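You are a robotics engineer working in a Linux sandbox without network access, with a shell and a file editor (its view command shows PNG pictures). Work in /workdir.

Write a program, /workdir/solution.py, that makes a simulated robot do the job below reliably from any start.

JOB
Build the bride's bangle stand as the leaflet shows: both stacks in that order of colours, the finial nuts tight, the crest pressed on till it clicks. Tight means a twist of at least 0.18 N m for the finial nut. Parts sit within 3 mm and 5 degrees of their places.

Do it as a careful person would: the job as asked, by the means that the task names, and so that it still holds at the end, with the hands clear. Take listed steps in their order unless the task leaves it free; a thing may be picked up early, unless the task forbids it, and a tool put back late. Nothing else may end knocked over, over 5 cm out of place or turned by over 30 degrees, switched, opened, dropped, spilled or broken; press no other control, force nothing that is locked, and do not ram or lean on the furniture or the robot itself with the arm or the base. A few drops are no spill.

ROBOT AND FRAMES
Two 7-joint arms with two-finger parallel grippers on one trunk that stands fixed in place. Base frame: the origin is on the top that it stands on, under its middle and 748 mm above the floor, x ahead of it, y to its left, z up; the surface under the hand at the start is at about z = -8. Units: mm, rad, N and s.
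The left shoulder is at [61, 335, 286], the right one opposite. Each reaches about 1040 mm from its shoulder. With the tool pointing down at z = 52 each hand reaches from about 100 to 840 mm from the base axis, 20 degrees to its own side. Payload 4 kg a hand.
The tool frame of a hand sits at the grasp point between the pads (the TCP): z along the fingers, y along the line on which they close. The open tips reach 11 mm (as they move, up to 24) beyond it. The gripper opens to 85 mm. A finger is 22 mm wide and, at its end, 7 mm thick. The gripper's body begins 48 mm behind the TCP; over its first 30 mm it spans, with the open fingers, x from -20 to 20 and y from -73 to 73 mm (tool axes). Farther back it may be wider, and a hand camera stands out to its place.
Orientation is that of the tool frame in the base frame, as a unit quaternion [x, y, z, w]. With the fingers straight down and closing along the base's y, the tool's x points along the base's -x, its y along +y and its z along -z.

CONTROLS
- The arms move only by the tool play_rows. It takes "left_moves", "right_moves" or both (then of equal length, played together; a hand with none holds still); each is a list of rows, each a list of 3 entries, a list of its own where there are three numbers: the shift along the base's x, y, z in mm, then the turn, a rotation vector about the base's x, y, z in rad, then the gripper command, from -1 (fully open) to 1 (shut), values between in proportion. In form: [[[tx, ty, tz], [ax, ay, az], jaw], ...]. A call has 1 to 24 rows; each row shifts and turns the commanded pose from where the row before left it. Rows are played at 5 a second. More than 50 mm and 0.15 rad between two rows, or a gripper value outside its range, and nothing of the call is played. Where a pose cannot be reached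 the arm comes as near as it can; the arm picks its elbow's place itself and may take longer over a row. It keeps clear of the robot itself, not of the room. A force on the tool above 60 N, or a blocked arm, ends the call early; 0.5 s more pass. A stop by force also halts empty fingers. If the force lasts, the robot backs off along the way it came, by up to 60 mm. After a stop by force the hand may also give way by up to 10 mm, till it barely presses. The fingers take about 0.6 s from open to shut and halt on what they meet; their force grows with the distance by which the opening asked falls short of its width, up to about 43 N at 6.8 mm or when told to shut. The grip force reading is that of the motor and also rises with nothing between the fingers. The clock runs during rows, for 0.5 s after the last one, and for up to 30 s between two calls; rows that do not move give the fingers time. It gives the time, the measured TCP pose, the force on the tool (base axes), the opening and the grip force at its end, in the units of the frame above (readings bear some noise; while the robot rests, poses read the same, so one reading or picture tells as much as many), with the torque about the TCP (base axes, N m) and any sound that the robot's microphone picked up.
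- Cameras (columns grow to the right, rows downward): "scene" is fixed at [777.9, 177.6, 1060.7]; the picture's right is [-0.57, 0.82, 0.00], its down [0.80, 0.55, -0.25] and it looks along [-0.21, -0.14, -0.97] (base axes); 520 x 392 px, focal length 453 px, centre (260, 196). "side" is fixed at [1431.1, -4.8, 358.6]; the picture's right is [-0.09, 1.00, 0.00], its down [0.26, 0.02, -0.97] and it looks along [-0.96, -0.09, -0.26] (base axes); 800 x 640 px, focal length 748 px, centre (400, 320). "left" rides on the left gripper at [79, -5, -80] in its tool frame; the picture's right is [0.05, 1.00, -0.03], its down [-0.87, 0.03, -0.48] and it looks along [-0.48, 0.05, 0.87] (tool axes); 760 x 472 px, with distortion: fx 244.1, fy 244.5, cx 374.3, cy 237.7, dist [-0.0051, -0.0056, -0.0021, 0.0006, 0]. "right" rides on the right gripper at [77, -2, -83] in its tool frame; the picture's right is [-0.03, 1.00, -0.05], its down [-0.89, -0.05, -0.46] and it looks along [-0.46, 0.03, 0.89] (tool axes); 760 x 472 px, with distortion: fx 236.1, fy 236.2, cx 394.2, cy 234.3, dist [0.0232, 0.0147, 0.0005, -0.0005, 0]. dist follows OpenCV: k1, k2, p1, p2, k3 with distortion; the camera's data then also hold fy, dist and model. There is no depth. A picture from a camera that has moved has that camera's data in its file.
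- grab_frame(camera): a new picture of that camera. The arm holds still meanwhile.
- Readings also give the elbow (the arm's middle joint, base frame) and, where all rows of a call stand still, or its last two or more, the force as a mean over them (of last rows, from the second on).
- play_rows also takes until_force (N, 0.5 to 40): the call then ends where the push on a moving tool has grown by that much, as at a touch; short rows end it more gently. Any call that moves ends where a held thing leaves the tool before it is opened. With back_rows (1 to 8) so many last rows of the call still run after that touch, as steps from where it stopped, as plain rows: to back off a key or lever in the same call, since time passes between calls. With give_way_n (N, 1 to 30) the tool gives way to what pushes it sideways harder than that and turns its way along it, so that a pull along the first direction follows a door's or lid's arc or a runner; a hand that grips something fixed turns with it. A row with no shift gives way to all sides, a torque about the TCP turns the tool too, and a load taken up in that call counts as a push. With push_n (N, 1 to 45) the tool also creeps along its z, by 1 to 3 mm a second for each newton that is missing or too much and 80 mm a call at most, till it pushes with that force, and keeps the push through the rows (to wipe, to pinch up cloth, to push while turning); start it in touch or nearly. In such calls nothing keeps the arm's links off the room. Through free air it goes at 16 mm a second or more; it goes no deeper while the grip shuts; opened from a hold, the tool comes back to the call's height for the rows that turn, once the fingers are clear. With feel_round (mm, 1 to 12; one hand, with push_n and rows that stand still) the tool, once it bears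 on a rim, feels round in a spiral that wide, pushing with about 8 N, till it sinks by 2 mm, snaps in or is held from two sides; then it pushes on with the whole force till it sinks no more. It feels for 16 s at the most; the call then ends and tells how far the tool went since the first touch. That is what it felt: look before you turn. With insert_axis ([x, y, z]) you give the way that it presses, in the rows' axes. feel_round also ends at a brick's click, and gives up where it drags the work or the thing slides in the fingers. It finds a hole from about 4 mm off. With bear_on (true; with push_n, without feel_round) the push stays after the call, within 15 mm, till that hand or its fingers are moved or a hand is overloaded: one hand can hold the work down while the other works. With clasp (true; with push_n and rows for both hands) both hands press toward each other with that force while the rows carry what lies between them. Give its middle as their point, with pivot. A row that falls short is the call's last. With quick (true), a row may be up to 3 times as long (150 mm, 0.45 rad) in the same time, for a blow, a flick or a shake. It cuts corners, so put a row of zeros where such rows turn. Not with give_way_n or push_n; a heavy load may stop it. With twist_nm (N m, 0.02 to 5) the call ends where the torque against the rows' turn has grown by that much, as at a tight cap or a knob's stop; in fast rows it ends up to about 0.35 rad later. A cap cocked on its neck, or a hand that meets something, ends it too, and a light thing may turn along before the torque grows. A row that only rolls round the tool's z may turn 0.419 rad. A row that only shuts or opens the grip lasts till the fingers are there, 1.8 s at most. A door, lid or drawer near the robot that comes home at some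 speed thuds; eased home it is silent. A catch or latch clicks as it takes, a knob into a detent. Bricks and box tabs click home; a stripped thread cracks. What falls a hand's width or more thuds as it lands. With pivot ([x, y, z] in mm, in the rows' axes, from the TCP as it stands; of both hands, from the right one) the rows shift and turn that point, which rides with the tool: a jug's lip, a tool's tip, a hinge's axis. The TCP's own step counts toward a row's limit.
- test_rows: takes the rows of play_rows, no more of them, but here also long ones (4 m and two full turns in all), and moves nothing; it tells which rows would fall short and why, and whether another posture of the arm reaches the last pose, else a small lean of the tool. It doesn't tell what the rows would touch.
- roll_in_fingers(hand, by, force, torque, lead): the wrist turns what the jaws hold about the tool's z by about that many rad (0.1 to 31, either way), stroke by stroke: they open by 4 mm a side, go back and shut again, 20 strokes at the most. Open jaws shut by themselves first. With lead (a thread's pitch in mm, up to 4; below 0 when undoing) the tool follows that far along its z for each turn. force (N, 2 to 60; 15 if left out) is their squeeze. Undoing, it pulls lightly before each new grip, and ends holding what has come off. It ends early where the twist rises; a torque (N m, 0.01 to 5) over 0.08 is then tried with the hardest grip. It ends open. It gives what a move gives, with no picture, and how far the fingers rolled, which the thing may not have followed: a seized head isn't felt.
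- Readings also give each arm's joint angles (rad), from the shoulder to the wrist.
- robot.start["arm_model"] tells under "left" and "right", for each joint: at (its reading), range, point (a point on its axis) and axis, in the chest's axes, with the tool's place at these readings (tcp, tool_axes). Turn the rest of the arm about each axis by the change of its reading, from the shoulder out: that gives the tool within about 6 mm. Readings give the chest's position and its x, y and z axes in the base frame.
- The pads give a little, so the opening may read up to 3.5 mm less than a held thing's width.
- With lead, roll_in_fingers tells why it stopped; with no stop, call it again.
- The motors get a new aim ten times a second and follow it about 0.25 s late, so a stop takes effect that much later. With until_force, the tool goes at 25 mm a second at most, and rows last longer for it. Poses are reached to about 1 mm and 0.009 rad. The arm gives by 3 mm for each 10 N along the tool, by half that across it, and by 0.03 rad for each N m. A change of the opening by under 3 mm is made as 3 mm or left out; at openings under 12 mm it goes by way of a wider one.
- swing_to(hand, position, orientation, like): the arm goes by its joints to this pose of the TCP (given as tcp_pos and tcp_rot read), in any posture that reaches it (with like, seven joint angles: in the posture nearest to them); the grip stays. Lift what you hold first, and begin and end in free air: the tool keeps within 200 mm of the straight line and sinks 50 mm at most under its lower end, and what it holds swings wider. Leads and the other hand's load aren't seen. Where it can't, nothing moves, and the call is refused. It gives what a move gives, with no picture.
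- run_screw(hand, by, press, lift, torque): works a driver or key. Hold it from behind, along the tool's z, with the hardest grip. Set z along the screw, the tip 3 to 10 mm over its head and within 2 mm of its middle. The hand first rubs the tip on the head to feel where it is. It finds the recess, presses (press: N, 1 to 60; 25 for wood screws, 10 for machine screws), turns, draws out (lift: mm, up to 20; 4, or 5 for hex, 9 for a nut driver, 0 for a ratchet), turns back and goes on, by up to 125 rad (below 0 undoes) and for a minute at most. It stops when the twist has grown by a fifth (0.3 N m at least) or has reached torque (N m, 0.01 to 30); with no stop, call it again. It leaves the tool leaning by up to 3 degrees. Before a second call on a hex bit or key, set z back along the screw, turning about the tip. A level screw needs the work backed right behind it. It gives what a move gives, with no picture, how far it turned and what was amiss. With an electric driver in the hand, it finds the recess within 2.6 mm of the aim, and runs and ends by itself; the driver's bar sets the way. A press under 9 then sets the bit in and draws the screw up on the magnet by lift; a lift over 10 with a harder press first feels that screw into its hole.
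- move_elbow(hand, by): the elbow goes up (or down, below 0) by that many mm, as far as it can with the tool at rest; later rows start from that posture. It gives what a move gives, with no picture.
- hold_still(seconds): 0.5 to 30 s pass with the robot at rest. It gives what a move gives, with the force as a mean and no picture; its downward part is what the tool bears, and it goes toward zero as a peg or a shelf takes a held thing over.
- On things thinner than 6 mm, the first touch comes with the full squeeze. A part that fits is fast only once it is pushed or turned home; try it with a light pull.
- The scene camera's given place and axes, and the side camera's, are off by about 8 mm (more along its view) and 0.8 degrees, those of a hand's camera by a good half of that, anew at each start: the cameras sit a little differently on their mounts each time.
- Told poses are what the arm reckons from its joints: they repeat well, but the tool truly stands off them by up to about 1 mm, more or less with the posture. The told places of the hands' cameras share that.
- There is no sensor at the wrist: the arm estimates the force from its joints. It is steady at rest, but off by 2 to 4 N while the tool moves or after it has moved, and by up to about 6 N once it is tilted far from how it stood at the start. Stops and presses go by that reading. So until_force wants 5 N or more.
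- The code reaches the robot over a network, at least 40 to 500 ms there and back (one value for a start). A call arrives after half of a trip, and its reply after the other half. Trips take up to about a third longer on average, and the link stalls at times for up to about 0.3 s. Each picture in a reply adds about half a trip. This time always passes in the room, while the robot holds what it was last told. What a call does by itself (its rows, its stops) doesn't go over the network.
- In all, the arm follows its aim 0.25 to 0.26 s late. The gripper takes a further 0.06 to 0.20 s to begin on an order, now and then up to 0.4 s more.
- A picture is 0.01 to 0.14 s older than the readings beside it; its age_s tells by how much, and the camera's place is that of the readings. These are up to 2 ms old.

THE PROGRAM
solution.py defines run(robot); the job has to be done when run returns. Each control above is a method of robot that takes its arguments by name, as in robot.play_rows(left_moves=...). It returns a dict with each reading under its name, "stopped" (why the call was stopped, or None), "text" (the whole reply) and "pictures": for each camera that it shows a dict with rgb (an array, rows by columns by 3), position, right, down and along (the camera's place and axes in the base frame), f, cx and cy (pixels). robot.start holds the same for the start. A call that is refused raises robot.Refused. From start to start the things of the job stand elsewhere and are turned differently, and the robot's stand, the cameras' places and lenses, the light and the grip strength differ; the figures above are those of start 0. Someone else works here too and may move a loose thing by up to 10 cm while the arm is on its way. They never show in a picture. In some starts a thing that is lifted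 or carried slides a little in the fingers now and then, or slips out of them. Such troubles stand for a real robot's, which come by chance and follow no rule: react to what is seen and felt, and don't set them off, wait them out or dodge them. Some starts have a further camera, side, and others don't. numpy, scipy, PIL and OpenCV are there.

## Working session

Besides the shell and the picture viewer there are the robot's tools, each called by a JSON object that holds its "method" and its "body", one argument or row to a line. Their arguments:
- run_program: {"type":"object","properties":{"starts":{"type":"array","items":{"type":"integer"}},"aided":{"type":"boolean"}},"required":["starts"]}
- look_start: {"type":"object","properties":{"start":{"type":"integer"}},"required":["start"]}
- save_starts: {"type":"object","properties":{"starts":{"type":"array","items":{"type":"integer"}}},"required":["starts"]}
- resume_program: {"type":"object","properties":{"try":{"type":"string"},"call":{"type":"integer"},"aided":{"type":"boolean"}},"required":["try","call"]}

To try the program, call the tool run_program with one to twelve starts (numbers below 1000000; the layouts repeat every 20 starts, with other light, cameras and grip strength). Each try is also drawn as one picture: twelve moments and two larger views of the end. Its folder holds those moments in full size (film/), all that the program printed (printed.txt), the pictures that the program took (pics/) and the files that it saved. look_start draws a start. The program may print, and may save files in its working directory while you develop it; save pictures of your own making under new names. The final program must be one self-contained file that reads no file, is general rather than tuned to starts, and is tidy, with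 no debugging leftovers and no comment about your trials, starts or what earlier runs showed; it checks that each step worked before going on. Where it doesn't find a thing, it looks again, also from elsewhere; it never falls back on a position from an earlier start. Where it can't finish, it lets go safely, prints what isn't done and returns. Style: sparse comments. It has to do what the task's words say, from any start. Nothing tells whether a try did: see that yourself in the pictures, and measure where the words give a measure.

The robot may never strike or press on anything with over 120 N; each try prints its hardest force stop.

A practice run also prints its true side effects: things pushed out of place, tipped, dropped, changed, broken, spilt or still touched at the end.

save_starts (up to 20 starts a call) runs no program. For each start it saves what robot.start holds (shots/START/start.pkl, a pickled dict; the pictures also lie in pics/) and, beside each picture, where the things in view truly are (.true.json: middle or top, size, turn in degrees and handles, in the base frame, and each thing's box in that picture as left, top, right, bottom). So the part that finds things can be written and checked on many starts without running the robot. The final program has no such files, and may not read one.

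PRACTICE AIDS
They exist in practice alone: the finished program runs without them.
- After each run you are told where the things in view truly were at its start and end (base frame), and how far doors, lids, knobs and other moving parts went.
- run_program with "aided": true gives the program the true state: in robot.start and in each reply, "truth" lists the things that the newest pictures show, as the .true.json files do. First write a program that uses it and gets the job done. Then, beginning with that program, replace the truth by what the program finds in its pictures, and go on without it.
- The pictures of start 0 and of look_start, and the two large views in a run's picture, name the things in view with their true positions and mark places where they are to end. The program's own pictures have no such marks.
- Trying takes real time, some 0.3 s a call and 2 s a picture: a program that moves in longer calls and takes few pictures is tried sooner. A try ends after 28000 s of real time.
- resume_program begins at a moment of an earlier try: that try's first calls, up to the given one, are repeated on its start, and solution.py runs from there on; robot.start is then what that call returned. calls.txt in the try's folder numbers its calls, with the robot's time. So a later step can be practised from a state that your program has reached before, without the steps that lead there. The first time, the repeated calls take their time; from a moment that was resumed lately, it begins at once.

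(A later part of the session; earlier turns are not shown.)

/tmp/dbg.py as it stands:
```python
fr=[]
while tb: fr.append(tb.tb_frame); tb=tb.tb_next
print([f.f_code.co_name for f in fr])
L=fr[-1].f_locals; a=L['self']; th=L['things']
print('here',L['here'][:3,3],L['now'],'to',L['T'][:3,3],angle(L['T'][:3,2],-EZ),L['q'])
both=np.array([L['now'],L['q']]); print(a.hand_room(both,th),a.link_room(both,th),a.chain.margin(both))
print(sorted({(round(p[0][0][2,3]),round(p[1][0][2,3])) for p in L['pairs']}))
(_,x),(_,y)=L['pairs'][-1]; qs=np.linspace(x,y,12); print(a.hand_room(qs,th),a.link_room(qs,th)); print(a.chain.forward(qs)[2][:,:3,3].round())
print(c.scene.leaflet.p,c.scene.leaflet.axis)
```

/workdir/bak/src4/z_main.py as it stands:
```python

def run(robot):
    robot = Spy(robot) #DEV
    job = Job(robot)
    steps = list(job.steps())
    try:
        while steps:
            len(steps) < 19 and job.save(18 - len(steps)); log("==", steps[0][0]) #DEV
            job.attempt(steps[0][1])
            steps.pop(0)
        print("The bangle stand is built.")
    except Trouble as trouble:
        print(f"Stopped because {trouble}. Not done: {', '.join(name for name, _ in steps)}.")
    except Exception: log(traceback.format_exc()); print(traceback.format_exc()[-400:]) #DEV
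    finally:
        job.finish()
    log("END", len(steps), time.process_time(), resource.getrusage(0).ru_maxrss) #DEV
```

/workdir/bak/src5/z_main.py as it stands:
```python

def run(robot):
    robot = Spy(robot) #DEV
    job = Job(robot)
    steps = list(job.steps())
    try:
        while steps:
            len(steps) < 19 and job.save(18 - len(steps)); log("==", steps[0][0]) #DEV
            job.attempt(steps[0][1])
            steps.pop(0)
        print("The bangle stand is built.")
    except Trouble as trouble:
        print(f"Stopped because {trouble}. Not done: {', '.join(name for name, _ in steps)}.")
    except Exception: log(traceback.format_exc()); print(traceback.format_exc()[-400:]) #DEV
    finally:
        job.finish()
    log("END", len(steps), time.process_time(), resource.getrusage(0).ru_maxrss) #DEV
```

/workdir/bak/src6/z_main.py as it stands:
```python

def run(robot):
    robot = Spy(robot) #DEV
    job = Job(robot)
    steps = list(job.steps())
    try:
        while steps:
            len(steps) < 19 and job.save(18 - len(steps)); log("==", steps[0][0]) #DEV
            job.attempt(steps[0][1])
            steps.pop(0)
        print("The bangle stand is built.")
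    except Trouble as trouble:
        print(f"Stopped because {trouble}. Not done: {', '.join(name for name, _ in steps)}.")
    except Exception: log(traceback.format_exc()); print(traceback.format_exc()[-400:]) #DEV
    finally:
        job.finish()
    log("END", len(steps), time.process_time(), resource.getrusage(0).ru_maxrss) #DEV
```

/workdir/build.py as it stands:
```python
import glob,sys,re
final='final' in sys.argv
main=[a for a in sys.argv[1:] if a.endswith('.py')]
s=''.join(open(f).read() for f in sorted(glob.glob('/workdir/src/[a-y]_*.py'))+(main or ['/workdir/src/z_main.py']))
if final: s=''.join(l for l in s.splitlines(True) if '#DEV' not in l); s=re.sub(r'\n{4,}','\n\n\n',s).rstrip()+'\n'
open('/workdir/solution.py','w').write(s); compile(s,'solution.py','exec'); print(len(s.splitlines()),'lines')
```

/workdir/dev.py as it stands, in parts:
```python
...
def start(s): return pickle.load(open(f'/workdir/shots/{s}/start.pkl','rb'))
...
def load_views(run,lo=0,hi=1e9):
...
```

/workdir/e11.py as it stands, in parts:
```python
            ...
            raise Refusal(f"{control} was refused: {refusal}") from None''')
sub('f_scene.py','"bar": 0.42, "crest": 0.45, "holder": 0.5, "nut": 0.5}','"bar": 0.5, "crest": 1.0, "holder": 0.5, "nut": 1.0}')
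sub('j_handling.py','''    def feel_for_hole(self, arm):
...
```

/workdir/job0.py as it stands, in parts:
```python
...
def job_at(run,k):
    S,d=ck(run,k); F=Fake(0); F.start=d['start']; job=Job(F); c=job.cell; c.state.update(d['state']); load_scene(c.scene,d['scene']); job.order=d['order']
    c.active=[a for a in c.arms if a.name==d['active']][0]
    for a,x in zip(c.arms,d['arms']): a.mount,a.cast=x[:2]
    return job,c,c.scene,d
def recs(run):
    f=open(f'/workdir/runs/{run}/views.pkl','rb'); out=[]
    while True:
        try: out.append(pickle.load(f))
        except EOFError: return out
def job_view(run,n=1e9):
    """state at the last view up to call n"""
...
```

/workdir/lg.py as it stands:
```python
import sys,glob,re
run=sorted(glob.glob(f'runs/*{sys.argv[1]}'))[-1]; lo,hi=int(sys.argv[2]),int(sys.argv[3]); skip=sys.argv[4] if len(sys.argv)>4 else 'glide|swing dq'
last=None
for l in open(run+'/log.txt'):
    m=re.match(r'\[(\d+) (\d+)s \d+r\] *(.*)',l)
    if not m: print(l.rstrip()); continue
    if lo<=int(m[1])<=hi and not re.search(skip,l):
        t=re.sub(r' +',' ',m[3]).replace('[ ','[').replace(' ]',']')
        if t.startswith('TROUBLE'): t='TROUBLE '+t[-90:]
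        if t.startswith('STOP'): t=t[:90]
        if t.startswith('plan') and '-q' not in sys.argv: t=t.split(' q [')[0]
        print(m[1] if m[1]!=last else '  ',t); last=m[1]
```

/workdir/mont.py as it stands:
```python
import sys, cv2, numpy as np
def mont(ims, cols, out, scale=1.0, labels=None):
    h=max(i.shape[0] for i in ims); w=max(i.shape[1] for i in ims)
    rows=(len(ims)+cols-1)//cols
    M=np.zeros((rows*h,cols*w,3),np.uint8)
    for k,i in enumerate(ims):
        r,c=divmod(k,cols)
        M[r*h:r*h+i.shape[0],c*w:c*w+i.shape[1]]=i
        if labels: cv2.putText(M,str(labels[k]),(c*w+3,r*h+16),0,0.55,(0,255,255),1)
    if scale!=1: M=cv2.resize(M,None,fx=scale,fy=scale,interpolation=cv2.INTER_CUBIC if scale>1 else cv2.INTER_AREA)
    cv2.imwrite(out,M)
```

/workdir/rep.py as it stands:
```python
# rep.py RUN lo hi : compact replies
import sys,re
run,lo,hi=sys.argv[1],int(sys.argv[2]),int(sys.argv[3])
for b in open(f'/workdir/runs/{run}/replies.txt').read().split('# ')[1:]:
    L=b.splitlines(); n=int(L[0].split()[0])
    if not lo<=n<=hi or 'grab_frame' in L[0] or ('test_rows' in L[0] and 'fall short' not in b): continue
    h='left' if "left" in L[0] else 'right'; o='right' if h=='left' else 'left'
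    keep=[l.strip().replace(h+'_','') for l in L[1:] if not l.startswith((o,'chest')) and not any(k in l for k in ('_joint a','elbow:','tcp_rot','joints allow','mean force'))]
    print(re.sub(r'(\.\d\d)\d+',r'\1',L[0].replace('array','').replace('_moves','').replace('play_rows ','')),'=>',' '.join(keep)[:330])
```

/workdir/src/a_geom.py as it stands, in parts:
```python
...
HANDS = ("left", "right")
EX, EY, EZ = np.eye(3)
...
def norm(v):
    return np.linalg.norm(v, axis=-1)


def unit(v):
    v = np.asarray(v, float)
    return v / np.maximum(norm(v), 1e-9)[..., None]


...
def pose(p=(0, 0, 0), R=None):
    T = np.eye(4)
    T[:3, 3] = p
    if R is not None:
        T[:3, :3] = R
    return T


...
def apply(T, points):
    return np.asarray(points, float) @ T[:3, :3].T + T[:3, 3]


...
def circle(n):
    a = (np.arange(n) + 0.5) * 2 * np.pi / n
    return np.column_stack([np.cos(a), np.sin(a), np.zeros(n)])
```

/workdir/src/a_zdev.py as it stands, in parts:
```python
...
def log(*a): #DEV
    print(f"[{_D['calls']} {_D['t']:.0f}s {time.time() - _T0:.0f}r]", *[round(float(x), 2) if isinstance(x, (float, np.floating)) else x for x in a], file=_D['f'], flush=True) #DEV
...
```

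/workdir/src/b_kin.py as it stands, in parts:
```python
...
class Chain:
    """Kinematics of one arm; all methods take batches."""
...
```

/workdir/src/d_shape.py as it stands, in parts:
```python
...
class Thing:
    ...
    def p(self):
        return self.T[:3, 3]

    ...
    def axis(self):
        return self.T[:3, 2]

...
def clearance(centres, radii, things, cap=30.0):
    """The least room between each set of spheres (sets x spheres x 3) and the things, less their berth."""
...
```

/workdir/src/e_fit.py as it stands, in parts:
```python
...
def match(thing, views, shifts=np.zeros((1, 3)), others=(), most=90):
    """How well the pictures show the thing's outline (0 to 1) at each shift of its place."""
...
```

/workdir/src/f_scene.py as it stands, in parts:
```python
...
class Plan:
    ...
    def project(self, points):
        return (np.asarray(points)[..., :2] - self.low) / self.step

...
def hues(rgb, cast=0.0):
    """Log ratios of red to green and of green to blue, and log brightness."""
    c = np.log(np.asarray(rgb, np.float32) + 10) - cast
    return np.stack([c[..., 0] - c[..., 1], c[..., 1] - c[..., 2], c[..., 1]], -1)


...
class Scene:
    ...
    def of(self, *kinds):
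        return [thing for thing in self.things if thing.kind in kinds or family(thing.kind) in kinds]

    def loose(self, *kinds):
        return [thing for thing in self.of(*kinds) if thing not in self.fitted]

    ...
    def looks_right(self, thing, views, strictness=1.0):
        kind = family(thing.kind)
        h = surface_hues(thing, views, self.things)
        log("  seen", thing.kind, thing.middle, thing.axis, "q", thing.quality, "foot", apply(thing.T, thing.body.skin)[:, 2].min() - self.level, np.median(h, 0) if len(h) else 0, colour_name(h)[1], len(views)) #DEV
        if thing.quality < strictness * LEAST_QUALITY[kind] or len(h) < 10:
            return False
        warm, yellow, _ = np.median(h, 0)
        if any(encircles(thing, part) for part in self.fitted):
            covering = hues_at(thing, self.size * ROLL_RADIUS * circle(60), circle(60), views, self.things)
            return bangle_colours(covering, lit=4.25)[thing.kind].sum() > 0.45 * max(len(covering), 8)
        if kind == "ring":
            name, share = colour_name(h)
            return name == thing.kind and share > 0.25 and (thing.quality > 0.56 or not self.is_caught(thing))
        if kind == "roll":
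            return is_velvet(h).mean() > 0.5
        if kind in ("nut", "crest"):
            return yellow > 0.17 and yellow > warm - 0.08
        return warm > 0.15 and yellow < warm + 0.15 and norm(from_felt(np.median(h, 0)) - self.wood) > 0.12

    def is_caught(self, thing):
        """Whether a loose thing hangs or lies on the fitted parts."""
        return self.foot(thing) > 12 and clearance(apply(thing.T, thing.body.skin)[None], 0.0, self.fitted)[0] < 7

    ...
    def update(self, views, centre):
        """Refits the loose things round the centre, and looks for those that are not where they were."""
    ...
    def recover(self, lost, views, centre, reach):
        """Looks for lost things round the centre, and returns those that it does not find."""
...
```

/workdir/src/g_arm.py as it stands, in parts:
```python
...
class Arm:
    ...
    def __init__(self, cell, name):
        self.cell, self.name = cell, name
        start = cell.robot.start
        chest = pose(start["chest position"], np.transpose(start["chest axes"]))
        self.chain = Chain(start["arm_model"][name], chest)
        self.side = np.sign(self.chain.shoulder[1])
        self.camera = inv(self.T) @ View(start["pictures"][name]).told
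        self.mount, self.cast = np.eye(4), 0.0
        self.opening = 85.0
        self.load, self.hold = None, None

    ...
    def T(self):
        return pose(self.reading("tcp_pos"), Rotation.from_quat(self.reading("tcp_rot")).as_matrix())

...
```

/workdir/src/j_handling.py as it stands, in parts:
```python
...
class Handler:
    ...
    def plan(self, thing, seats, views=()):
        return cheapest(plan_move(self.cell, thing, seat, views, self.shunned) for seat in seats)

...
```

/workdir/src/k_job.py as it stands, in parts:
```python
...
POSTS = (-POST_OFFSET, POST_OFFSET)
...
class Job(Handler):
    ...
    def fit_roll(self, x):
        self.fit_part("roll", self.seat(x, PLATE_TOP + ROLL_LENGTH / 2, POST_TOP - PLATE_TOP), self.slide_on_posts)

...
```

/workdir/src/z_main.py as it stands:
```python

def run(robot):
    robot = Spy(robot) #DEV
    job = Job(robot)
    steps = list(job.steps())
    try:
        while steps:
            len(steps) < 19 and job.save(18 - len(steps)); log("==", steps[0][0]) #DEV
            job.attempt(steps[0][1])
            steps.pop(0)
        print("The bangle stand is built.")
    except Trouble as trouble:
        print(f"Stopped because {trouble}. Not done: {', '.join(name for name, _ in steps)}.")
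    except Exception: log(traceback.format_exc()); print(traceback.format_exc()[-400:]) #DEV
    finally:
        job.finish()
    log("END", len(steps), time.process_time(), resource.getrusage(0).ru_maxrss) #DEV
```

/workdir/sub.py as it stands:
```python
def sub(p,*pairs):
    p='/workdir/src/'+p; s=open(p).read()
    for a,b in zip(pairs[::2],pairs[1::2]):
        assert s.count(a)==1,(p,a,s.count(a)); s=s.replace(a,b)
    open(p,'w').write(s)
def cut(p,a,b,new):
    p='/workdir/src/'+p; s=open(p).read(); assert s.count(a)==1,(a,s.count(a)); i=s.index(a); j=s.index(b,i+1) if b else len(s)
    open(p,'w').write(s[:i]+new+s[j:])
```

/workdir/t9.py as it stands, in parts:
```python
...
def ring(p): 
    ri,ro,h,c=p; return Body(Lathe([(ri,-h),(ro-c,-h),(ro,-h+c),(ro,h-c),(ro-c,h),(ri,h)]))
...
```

```bash
cd /workdir && python3 lg.py 019_start65 166 186 'glide|swing' | cut -c1-170 | uniq; cat t31.py; python3 t31.py 019_start65 185 | tail -3
```

```text
168 seen white [564.07 -255.51 10.06] [-0. -0. 1.] q 0.83 foot 8.6 [0.02 0.09 5.16] 0.62 2
   seen gold [550.85 -169.34 12.08] [-0. -0. 1.] q 0.8 foot 8.76 [0.19 0.63 4.5] 0.91 2
   seen green [530.92 -74.07 10.14] [-0. -0. 1.] q 0.75 foot 8.68 [-0.44 0.23 4.72] 0.87 2
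   seen nut [469.4 -148.72 15.75] [-0.98 0.21 0.02] q 0.54 foot 8.48 [0.22 0.44 4.31] 0.82 2
   seen nut [469.38 -148.74 15.75] [-0.98 0.2 0.02] q 0.54 foot 8.48 [0.22 0.44 4.33] 0.81 2
   seen nut [441.66 -37.36 6.48] [0.71 -0.71 0.06] q 0.49 foot -0.9 [0.22 0.68 4.29] 0.75 2
   seen nut [472.53 -147.44 8.02] [0.63 -0.76 0.18] q 0.45 foot 0.1 [0.17 0.32 4.11] 0.78 2
   seen nut [637.42 -99.37 9.15] [0.17 -0.94 0.3] q 0.32 foot -0.75 [0.14 0.36 4.09] 0.63 2
   seen nut [475.69 -146.44 4.42] [-0.71 0.38 -0.6] q 0.41 foot -0.31 [0.16 0.24 4.07] 0.55 2
   seen nut [435.88 -28.93 2.7] [-0.37 0.71 -0.6] q 0.45 foot -2.14 [0.18 0.61 4.3] 0.64 2
   seen nut [560.9 -144.21 15.06] [0.57 -0.33 -0.75] q 0.25 foot 10.06 [0.03 0. 4.48] 0.41 2
   seen nut [439.33 -31.15 12.66] [0. -0. 1.] q 0.31 foot 0.33 [0.08 0.5 5.24] 0.91 2
   seen nut [472.86 -148.63 19.1] [0. -0. 1.] q 0.45 foot 6.78 [0.16 0.26 4.19] 0.63 2
   seen nut [459.52 -61.77 21.97] [0. -0. 1.] q 0.33 foot 9.65 [0.12 0.39 4.43] 0.63 2
   plan gold right cost 2.81 slack 15.0 take [551.92 -170.62 27.03] [-0.77 -0.64 -0.] 14.0 leave [547.13 105.5 38.64] 14.0
171 lower [-0.12 0.12 -0.73] [0.2 0. 1.8] 74.7
172 grip gold 59.11 58.5 47.6 [-0.12 0.22 0.67] [-0.7 0. 4.3]
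173 STOP play_rows stopped in row 5 (right hand): the held thing left the tool; the commanded 
   TROUBLE ipped out of the fingers") <run_path>.Slipped: the gold bangle slipped out of the fingers 
185 seen gold [553.85 -172.71 36.06] [0. -0. 1.] q 0.37 foot 32.74 [-0.01 -0.12 4.43] 0.18 4
   seen white [564.43 -255.99 9.52] [-0. -0. 1.] q 0.86 foot 8.06 [-0. 0.05 5.33] 0.7 3
   seen green [616.11 -44.6 10.82] [0. 0. 1.] q 0.81 foot 9.36 [-0.51 0.32 4.74] 0.95 4
   seen green [531.76 -73.8 9.36] [-0. -0. 1.] q 0.77 foot 7.9 [-0.53 0.25 4.73] 0.94 3
   seen gold [551.41 109.91 25.6] [0. -0. 1.] q 0.34 foot 22.29 [0.17 -0.12 3.87] 0.32 2
   seen gold [536.48 93.47 119.08] [0. 0. 1.] q 0.29 foot 115.76 [0.17 -0.03 4.43] 0.38 2
   seen gold [556.34 116.04 108.08] [-0.25 0.23 0.94] q 0.38 foot 96.6 [0.18 -0.14 4.34] 0.21 2
   seen gold [443.78 119.4 13.79] [-0.02 -0.25 0.97] q 0.41 foot 4.39 [0.13 0.34 4.5] 0.75 2
   seen gold [443.47 132.63 99.85] [-0.2 0.31 0.93] q 0.23 foot 87.39 [0.09 0.34 5.2] 0.76 2
   stray gold [671.77 -292.38 21.84] [0.51 0.7 0.5] 0.66 0.12
   stray gold [544.91 43.18 47.52] [-0.15 0.69 0.71] 0.63 0.12
   stray gold [302.17 -208.88 40.95] [-0.51 0.7 0.5] 0.54 0.12
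   seen gold [669.33 -294.01 22.12] [0.57 0.74 0.37] q 0.15 foot -0.71 [0.17 0.51 4.57] 0.84 2
   seen gold [553. 46.09 34.23] [0.04 0.66 0.75] q 0.44 foot 15.99 [0.26 0.3 4.38] 0.87 3
   sought gold [551.02 -169.6 4.66] found
from job0 import *
import re
run=sys.argv[1]; n=int(sys.argv[2])
for l in open(f'runs/{run}/log.txt'):
    m=re.match(r'\[(%d) .*sought (\S+) \[(.*?)\] (.*)'%n,l)
    if m: break
mid=np.array(m[3].split(),float)
job,c,S=job_view(run,n); V=list(load_views(run,n-30,n).values())[-4:]
print([(t.kind,t.p.round().tolist()) for t in S.fitted][-3:])
k=len(S.things); left=S.recover([Thing(m[2],S.kit[m[2]],pose(mid+100*EZ))],V,mid,260)
mont([bgr(v.rgb) for v in V],2,'v/a.png')
[0 0s 6r]    stray gold [ 302.16 -208.89   40.95] [-0.51  0.7   0.5 ] 0.54 0.12
[0 0s 6r]   seen gold [ 669.35 -294.01   22.14] [0.57 0.74 0.37] q 0.15 foot -0.69 [0.17 0.51 4.57] 0.84 2
[0 0s 6r]   seen gold [542.93  47.43  33.79] [0.05 0.66 0.75] q 0.4 foot 15.58 [0.24 0.32 4.44] 0.85 3
```

View /workdir/v/a.png

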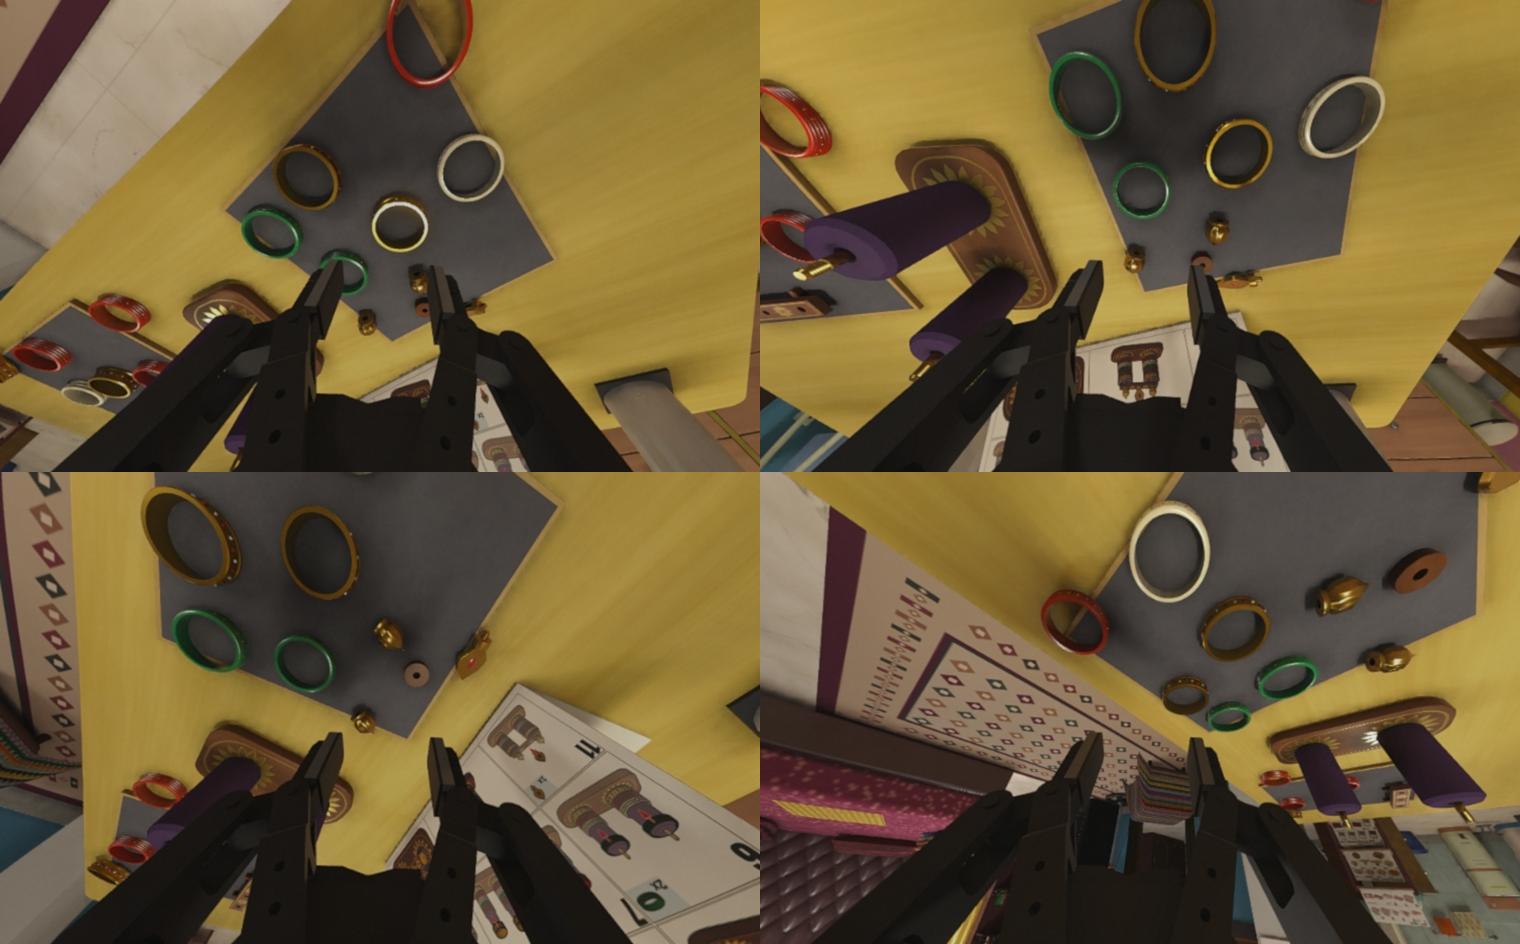

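```bash
cd /workdir && python3 - <<'E'
from sub import *
sub('f_scene.py','''            if kind in ("nut", "crest"):
                h = hues(plan.rgb)
''','''            for ring in self.loose("ring") if kind == "ring" else ():
                cv2.circle(likely, np.round(plan.project(ring.p)).astype(int).tolist(), round(7 / step), 0, -1)
            if kind in ("nut", "crest"):
                h = hues(plan.rgb)
''','''            return name == thing.kind and share > 0.25 and (thing.quality > 0.56 or not self.is_caught(thing))
''','''            return name == thing.kind and share > 0.25 and (thing.quality > 0.56 or self.rests(thing) and not self.is_caught(thing))
''','''    def is_caught(self, thing):''','''    def rests(self, ring):
        """Whether something bears the bangle, and also props it if it leans."""
        skin = apply(ring.T, ring.body.skin)
        touching = skin[clearance(skin[:, None], 0.0, [other for other in self.things if other is not ring]) < 5]
        leans = 0.25 < abs(ring.axis[2]) < 0.94
        return len(touching) > 0 and (not leans or np.ptp(touching @ unit(ring.axis * [1, 1, 0])) > 14)

    def is_caught(self, thing):''')
E
python3 build.py; python3 t31.py 019_start65 185 | tail -4; cat t35.py | head -30;  grep -a "sought" runs/01[5-9]*/log.txt | grep -aE "gold|red|white|green" | wc -l
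```

```text
2879 lines
[0 0s 1r]   seen gold [ 547.61 -168.08  112.64] [-0.  0.  1.] q 0.13 foot 109.33 [-0.02 -0.12  4.44] 0.2 4
[0 0s 1r]   seen gold [ 551.98 -169.68   12.16] [-0. -0.  1.] q 0.83 foot 8.85 [0.19 0.56 4.56] 0.71 4
[0 0s 1r]   seen gold [ 640.06 -122.23   12.34] [-0. -0.  1.] q 0.83 foot 9.03 [0.23 0.6  4.37] 0.96 4
[0 0s 1r]   seen white [ 564.43 -255.99    9.52] [0. 0. 1.] q 0.86 foot 8.06 [-0.    0.05  5.33] 0.7 3
from job0 import *
for n,kind in ((29,'bar'),(20,'crest'),(24,'roll')):
    job,c,S=job_view(f'016_start{n}'); thing=S.loose(kind)[0]; print('=====',n,thing.p,thing.axis); t0=time.time()
    seats=job.stands(thing) if kind=='crest' else [job.seat(0, BAR_TOP - BAR_HALF[2], POST_TOP - PLATE_TOP - ROLL_LENGTH, pitch=180)] if kind=='bar' else [job.seat(POSTS[1], PLATE_TOP + ROLL_LENGTH / 2, POST_TOP - PLATE_TOP)]
    m=job.rearrange(thing,seats); show(m)
    if m: thing.T=m.leave@m.hold
    else:
        arm,tool,q,shift=plan_drag(c,thing); print('drag',arm.name,tool[:3,3],angle(tool[:3,2],-EZ),shift); thing.T=shifted(thing.T,shift)
    show(job.plan(thing,seats)); show(job.rearrange(thing,seats)); print(time.time()-t0)
for n,call,kind,p,ax,layer in ((26,550,'red',(506.38,13.36,97.2),(0.53,0.46,0.71),4),(23,327,'gold',(444.28,93.61,98.92),(0.23,0.61,0.76),0)):
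    job,c,S=job_view(f'016_start{n}',call); thing=Thing(kind,S.kit[kind],frame(np.array(p),np.array(ax),EX)); S.things.append(thing); print('=====',n,S.is_caught(thing))
    floor = PLATE_TOP + sum(RING_HEIGHT[b] for b in job.order[:layer])
    for x in POSTS: show(job.plan(thing,[job.seat(x, floor + RING_HEIGHT[kind] / 2, POST_TOP - floor, slide=60.0)]))
    for x in POSTS:
        thing.T=job.seat(x, floor + RING_HEIGHT[kind] / 2, 0).T; show(job.plan(thing,[job.seat(-x, floor + RING_HEIGHT[kind] / 2, POST_TOP - floor, slide=60.0)]))
87
```

```bash
cd /workdir && cat > t41.py <<'E'
from job0 import *
from dev import _D
import re
_D['f']=open('/dev/null','w')
files=sorted(glob.glob('runs/01[5-9]*/log.txt'))[int(sys.argv[1])::2]
for f in files:
    run=f.split('/')[1]; R=None
    for l in open(f,errors='ignore'):
        m=re.match(r'\[(\d+) .*sought (gold|red|white|green) \[(.*?)\] (.*)',l)
        if not m: continue
        n=int(m[1]); mid=np.array(m[3].split(),float); R=R or recs(run)
        try: job,c,S=job_view(run,n)
        except Exception as e: print(run,n,'skip'); continue
        V=list(load_views(run,n-30,n).values())[-4:]
        before=[t.p for t in S.of(m[2])]; nx=[r for r in R if r['n']>n][:1]
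        old=[T[:3,3] for k,T in (nx[0]['things'] if nx else []) if k==m[2] and all(norm(T[:3,3]-p)>1 for p in before)]
        k=len(S.things); left=S.recover([Thing(m[2],S.kit[m[2]],pose(mid+100*EZ))],V,mid,260)
        new=[t for t in S.things[k:] if t.kind==m[2]]
        same=len(old)==len(new) and all(min(norm(t.p-p) for p in old)<4 for t in new)
        if not same or any(t.quality<0.56 for t in new): print(run,n,m[2],m[4],'SAME' if same else 'DIFF',[p.round() for p in old],[(t.p.round(),t.axis.round(2),round(t.quality,2)) for t in new],flush=True)
E
(timeout 570 python3 t41.py 0 > /tmp/a0 2>&1 & timeout 570 python3 t41.py 1 > /tmp/a1 2>&1; wait); cat /tmp/a0 /tmp/a1 | sed 's/array//g; s/np.float..//g; s/  */ /g' | sort | cut -c1-200
```

```text
016_start20 420 white found SAME [([ 434., -129., 12.])] [(([ 434., -129., 12.]), ([-0., -0., 1.]), (0.54))]
016_start20 473 white not found DIFF [] [(([405., 76., -1.]), ([-0., -0., 1.]), (0.8))]
016_start22 350 gold found SAME [([ 553., -296., 19.])] [(([ 555., -293., 19.]), ([0., 0., 1.]), (0.53))]
016_start22 664 gold not found DIFF [] [(([ 549., -120., 92.]), ([ 0., -0., 1.]), (0.7))]
016_start23 327 gold not found DIFF [] [(([444., 94., 99.]), ([0.23, 0.61, 0.76]), (0.75))]
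016_start23 583 gold found DIFF [([653., 94., -2.])] [(([653., 94., -2.]), ([ 0., -0., 1.]), (0.8)), (([445., 93., 99.]), ([0.27, 0.59, 0.76]), (0.72))]
016_start26 550 red not found DIFF [] [(([506., 13., 97.]), ([0.53, 0.46, 0.71]), (0.76))]
016_start32 316 gold not found DIFF [] [(([ 290., -119., 11.]), ([-0., 0., 1.]), (0.79))]
018_start21 389 red found DIFF [([ 668., -297., 24.])] [(([ 667., -299., 7.]), ([0., 0., 1.]), (0.83))]
018_start23 328 gold found SAME [([496., 369., 17.])] [(([496., 369., 17.]), ([-0.11, 0.78, 0.61]), (0.4))]
018_start26 361 red not found DIFF [] [(([591., -32., -1.]), ([0., 0., 1.]), (0.8))]
018_start35 506 green found SAME [([276., -76., 14.])] [(([276., -76., 14.]), ([-0., 0., 1.]), (0.55))]
019_start65 163 gold found DIFF [([ 728., -133., 21.])] [(([ 639., -122., 12.]), ([-0., -0., 1.]), (0.84))]
019_start65 185 gold found DIFF [([553., 46., 34.])] [(([ 640., -122., 12.]), ([-0., -0., 1.]), (0.83)), (([ 552., -170., 12.]), ([-0., -0., 1.]), (0.83))]
```

```bash
cd /workdir && python3 rep.py 019_start61 84 93 | cut -c1-230; cat > t42.py <<'E'
from t38 import *
run='019_start61'
job,c,S,d=job_at(run,0); F=c.robot; F.s.update(c.state)
chest=pose(F.start["chest position"], np.transpose(F.start["chest axes"])); F.ch={h:Chain(F.start['arm_model'][h],chest) for h in HANDS}
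try: job.fit_roll(POSTS[0])
except NoWay as e:
    tb=e.__traceback__; exec(open('/tmp/dbg.py').read())
except Exception as e: print('other',repr(e)[:100])
E
python3 t42.py 2>&1 | tail -22 | cut -c1-200
```

```text
84 {'left': (5, ([-61.02, 197.56,  23.95]), -1.0)}  => t: 143.3 tcp_pos: [179.4, 150.7, 331.1] wrist_force: [-0.2, -1.1, 1.8] ft_torque: [0.22, 0.17, -0.16] width: 85.1 grip_force: 0.0
87 {'left': (10, ([200.6, 389.3,  58.9]), -1.0)}  => t: 147.9 tcp_pos: [380.4, 538.4, 390.1] wrist_force: [-0.9, -0.8, -0.1] ft_torque: [0.17, 0.05, -0.08] width: 85.1 grip_force: 0.1
88 swing_to {'hand': 'right', 'position': [208.27, 94.42, 441.02]}  => t: 153.6 tcp_pos: [208.4, 94.8, 440.9] wrist_force: [1.1, -0.5, -0.5] ft_torque: [-0.12, 0.16, 0.02] width: 85.1 grip_force: 0.0
89 {'right': (8, ([  29.56,   84.59, -299.88]), np.float64(-0.51))}  => t: 155.9 tcp_pos: [238.2, 179.5, 140.8] wrist_force: [0.9, 1.3, -0.6] ft_torque: [-0.32, 0.03, -0.06] width: 64.4 grip_force: 0.1
91 {'right': (2, ([ 0.,  0., 20.]), np.float64(-0.51))}  => t: 158.2 tcp_pos: [238.7, 178.9, 161.3] wrist_force: [0.3, -0.1, -2.6] ft_torque: [-0.03, 0.01, 0.0] width: 64.4 grip_force: 0.1
93 {'right': (12, ([ 275.78, -405.08,  -30.47]), np.float64(-0.51))}  => t: 162.1 tcp_pos: [513.6, -226.8, 130.0] wrist_force: [-1.1, -1.6, -1.0] ft_torque: [0.17, -0.07, -0.03] width: 64.4 grip_force: 0.1
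[0 0s 1r]    glide 10 dq [ 0.62  0.02  0.79  0.02 -0.13  0.01  0.16] miss [0. 0.]
[0 0s 1r]    swing dq [-0.  0. -0. -0. -0.  0.  0.]
['<module>', 'fit_roll', 'fit_part', 'fetch', 'take', 'inspect', 'travel', 'route']
here [237.96 179.39 141.02] [ 1.23  0.69 -0.    1.41  0.    1.04 -1.23] to [214.08 315.72 137.84] 0.0 [ 1.33  1.01  0.    0.76 -0.    1.37 -1.33]
[30.   -3.28] [30.   -8.12] [1.   0.46]
[(141, 138), (141, 178), (181, 138), (181, 178), (231, 138), (231, 178), (291, 138), (291, 178), (361, 138), (361, 178), (441, 138), (441, 178)]
[30.   30.   30.   30.   30.   30.   23.38 15.24  5.65  2.98 -1.51 -1.51] [30.   30.   30.   30.   30.   30.   18.66 10.43  0.95 -1.82 -6.2  -5.42]
[[208.  94. 441.]
 [212. 119. 423.]
 [216. 143. 404.]
 [218. 166. 383.]
 [220. 189. 361.]
 [221. 210. 338.]
 [222. 231. 314.]
 [221. 250. 289.]
 [221. 269. 263.]
 [219. 286. 235.]
 [217. 301. 207.]
 [214. 316. 178.]]
[197.05  11.52 128.73] [0.86 0.12 0.5 ]
```

```bash
cd /workdir && python3 build.py final && python3 - <<'E'
import ast,re,collections
src=open('solution.py').read(); tree=ast.parse(src)
words=collections.Counter(re.findall(r'[A-Za-z_]\w*',src))
for n in ast.walk(tree):
    if isinstance(n,(ast.FunctionDef,ast.ClassDef)) and words[n.name]<2 and n.name!='run': print('unused def',n.name)
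    if isinstance(n,(ast.Import,ast.ImportFrom)):
        for a in n.names:
            if words[(a.asname or a.name)]<2: print('unused import',a.name)
    if isinstance(n,ast.FunctionDef):
        st={x.id for x in ast.walk(n) if isinstance(x,ast.Name) and isinstance(x.ctx,ast.Store)}|{a.arg for a in n.args.args}
        ld={x.id for x in ast.walk(n) if isinstance(x,ast.Name) and isinstance(x.ctx,ast.Load)}
        for v in st-ld-{'_','self'}: print('unused local',n.name,v)
for n in tree.body:
    if isinstance(n,ast.Assign):
        for x in ast.walk(n):
            if isinstance(x,ast.Name) and isinstance(x.ctx,ast.Store) and words[x.id]<2: print('unused const',x.id)
ast_=collections.Counter((x.attr,isinstance(x.ctx,ast.Load)) for x in ast.walk(tree) if isinstance(x,ast.Attribute))
print('attrs never read',[a for (a,l) in ast_ if not l and (a,True) not in ast_])
L=src.splitlines(); print(len(L),'lines; >130:',sum(len(l)>130 for l in L),' >120:',sum(len(l)>120 for l in L),max(map(len,L)))
print([l.strip() for l in L if '#' in l and not l.startswith('# ---')])
print([w for w in ('open(','pickle','truth','log(','print(') for l in L if w in l and 'np.log(' not in l])
E
sed -n 1,125p solution.py
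```

```text
2800 lines
unused def on_level
unused local sample image
unused local seek_missing left
unused local set_on_thread seat
unused local press_in seat
attrs never read []
2800 lines; >130: 12  >120: 50 142
['# The reading drifts while the arm moves; its fall on letting go is the true twist.']
['log(', 'print(', 'print(', 'print(', 'print(', 'print(', 'print(', 'print(', 'print(', 'print(', 'print(']
"""Builds the bangle stand: rolls, two stacks of bangles, cross bar, finial nuts and crest."""
import contextlib
import functools
import itertools
from dataclasses import dataclass, replace

import cv2
import numpy as np
from scipy import ndimage
from scipy.optimize import linear_sum_assignment
from scipy.sparse import coo_matrix
from scipy.sparse.csgraph import connected_components
from scipy.spatial.transform import Rotation

HANDS = ("left", "right")
EX, EY, EZ = np.eye(3)
DOWN = np.diag([-1.0, 1.0, -1.0])


class Trouble(Exception):
    """A step did not work."""


class Slipped(Trouble):
    """A part has left the fingers."""


class NoWay(Trouble):
    """An arm cannot get to where it is wanted."""


class Refusal(NoWay):
    """The robot has refused a call."""


# ---------------------------------------------------------------- geometry

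def norm(v):
    return np.linalg.norm(v, axis=-1)


def unit(v):
    v = np.asarray(v, float)
    return v / np.maximum(norm(v), 1e-9)[..., None]


def turn(axis, degrees):
    return Rotation.from_rotvec(unit(axis) * np.radians(degrees)).as_matrix()


def rotvec(R):
    return Rotation.from_matrix(R).as_rotvec()


def rotmat(w):
    return Rotation.from_rotvec(w).as_matrix()


def angle(a, b):
    return np.degrees(np.arccos(np.clip(np.sum(unit(a) * unit(b), -1), -1, 1)))


def turn_onto(a, b):
    """The smallest rotation that takes direction a to direction b."""
    axis = np.cross(unit(a), unit(b))
    if norm(axis) < 1e-8:
        axis = np.cross(a, [0.6, 0.7, 0.3])
    return turn(axis, angle(a, b))


def pose(p=(0, 0, 0), R=None):
    T = np.eye(4)
    T[:3, 3] = p
    if R is not None:
        T[:3, :3] = R
    return T


def frame(p, z, x):
    z = unit(z)
    y = unit(np.cross(z, x))
    return pose(p, np.column_stack([np.cross(y, z), y, z]))


def inv(T):
    return pose(-T[:3, :3].T @ T[:3, 3], T[:3, :3].T)


def apply(T, points):
    return np.asarray(points, float) @ T[:3, :3].T + T[:3, 3]


def shifted(T, by):
    return pose(by) @ T


def swung(T, R, pivot):
    return pose(pivot - R @ pivot, R) @ T


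def blend(A, B, t):
    w = rotvec(B[:3, :3] @ A[:3, :3].T)
    return pose(A[:3, 3] + t * (B[:3, 3] - A[:3, 3]), rotmat(t * w) @ A[:3, :3])


def gap(A, B):
    """Distance (mm) and angle (degrees) between two poses."""
    return norm(A[:3, 3] - B[:3, 3]), np.degrees(norm(rotvec(B[:3, :3] @ A[:3, :3].T)))


def circle(n):
    a = (np.arange(n) + 0.5) * 2 * np.pi / n
    return np.column_stack([np.cos(a), np.sin(a), np.zeros(n)])


# ---------------------------------------------------------------- kinematics

class Chain:
    """Kinematics of one arm; all methods take batches."""

    def __init__(self, model, chest):
        self.limits = np.array(model["range"])
        self.points = apply(chest, model["point"])
        self.axes = unit(np.array(model["axis"]) @ chest[:3, :3].T)
        self.tool = chest @ frame(model["tcp"], *np.array(model["tool_axes"])[[2, 0]])
```

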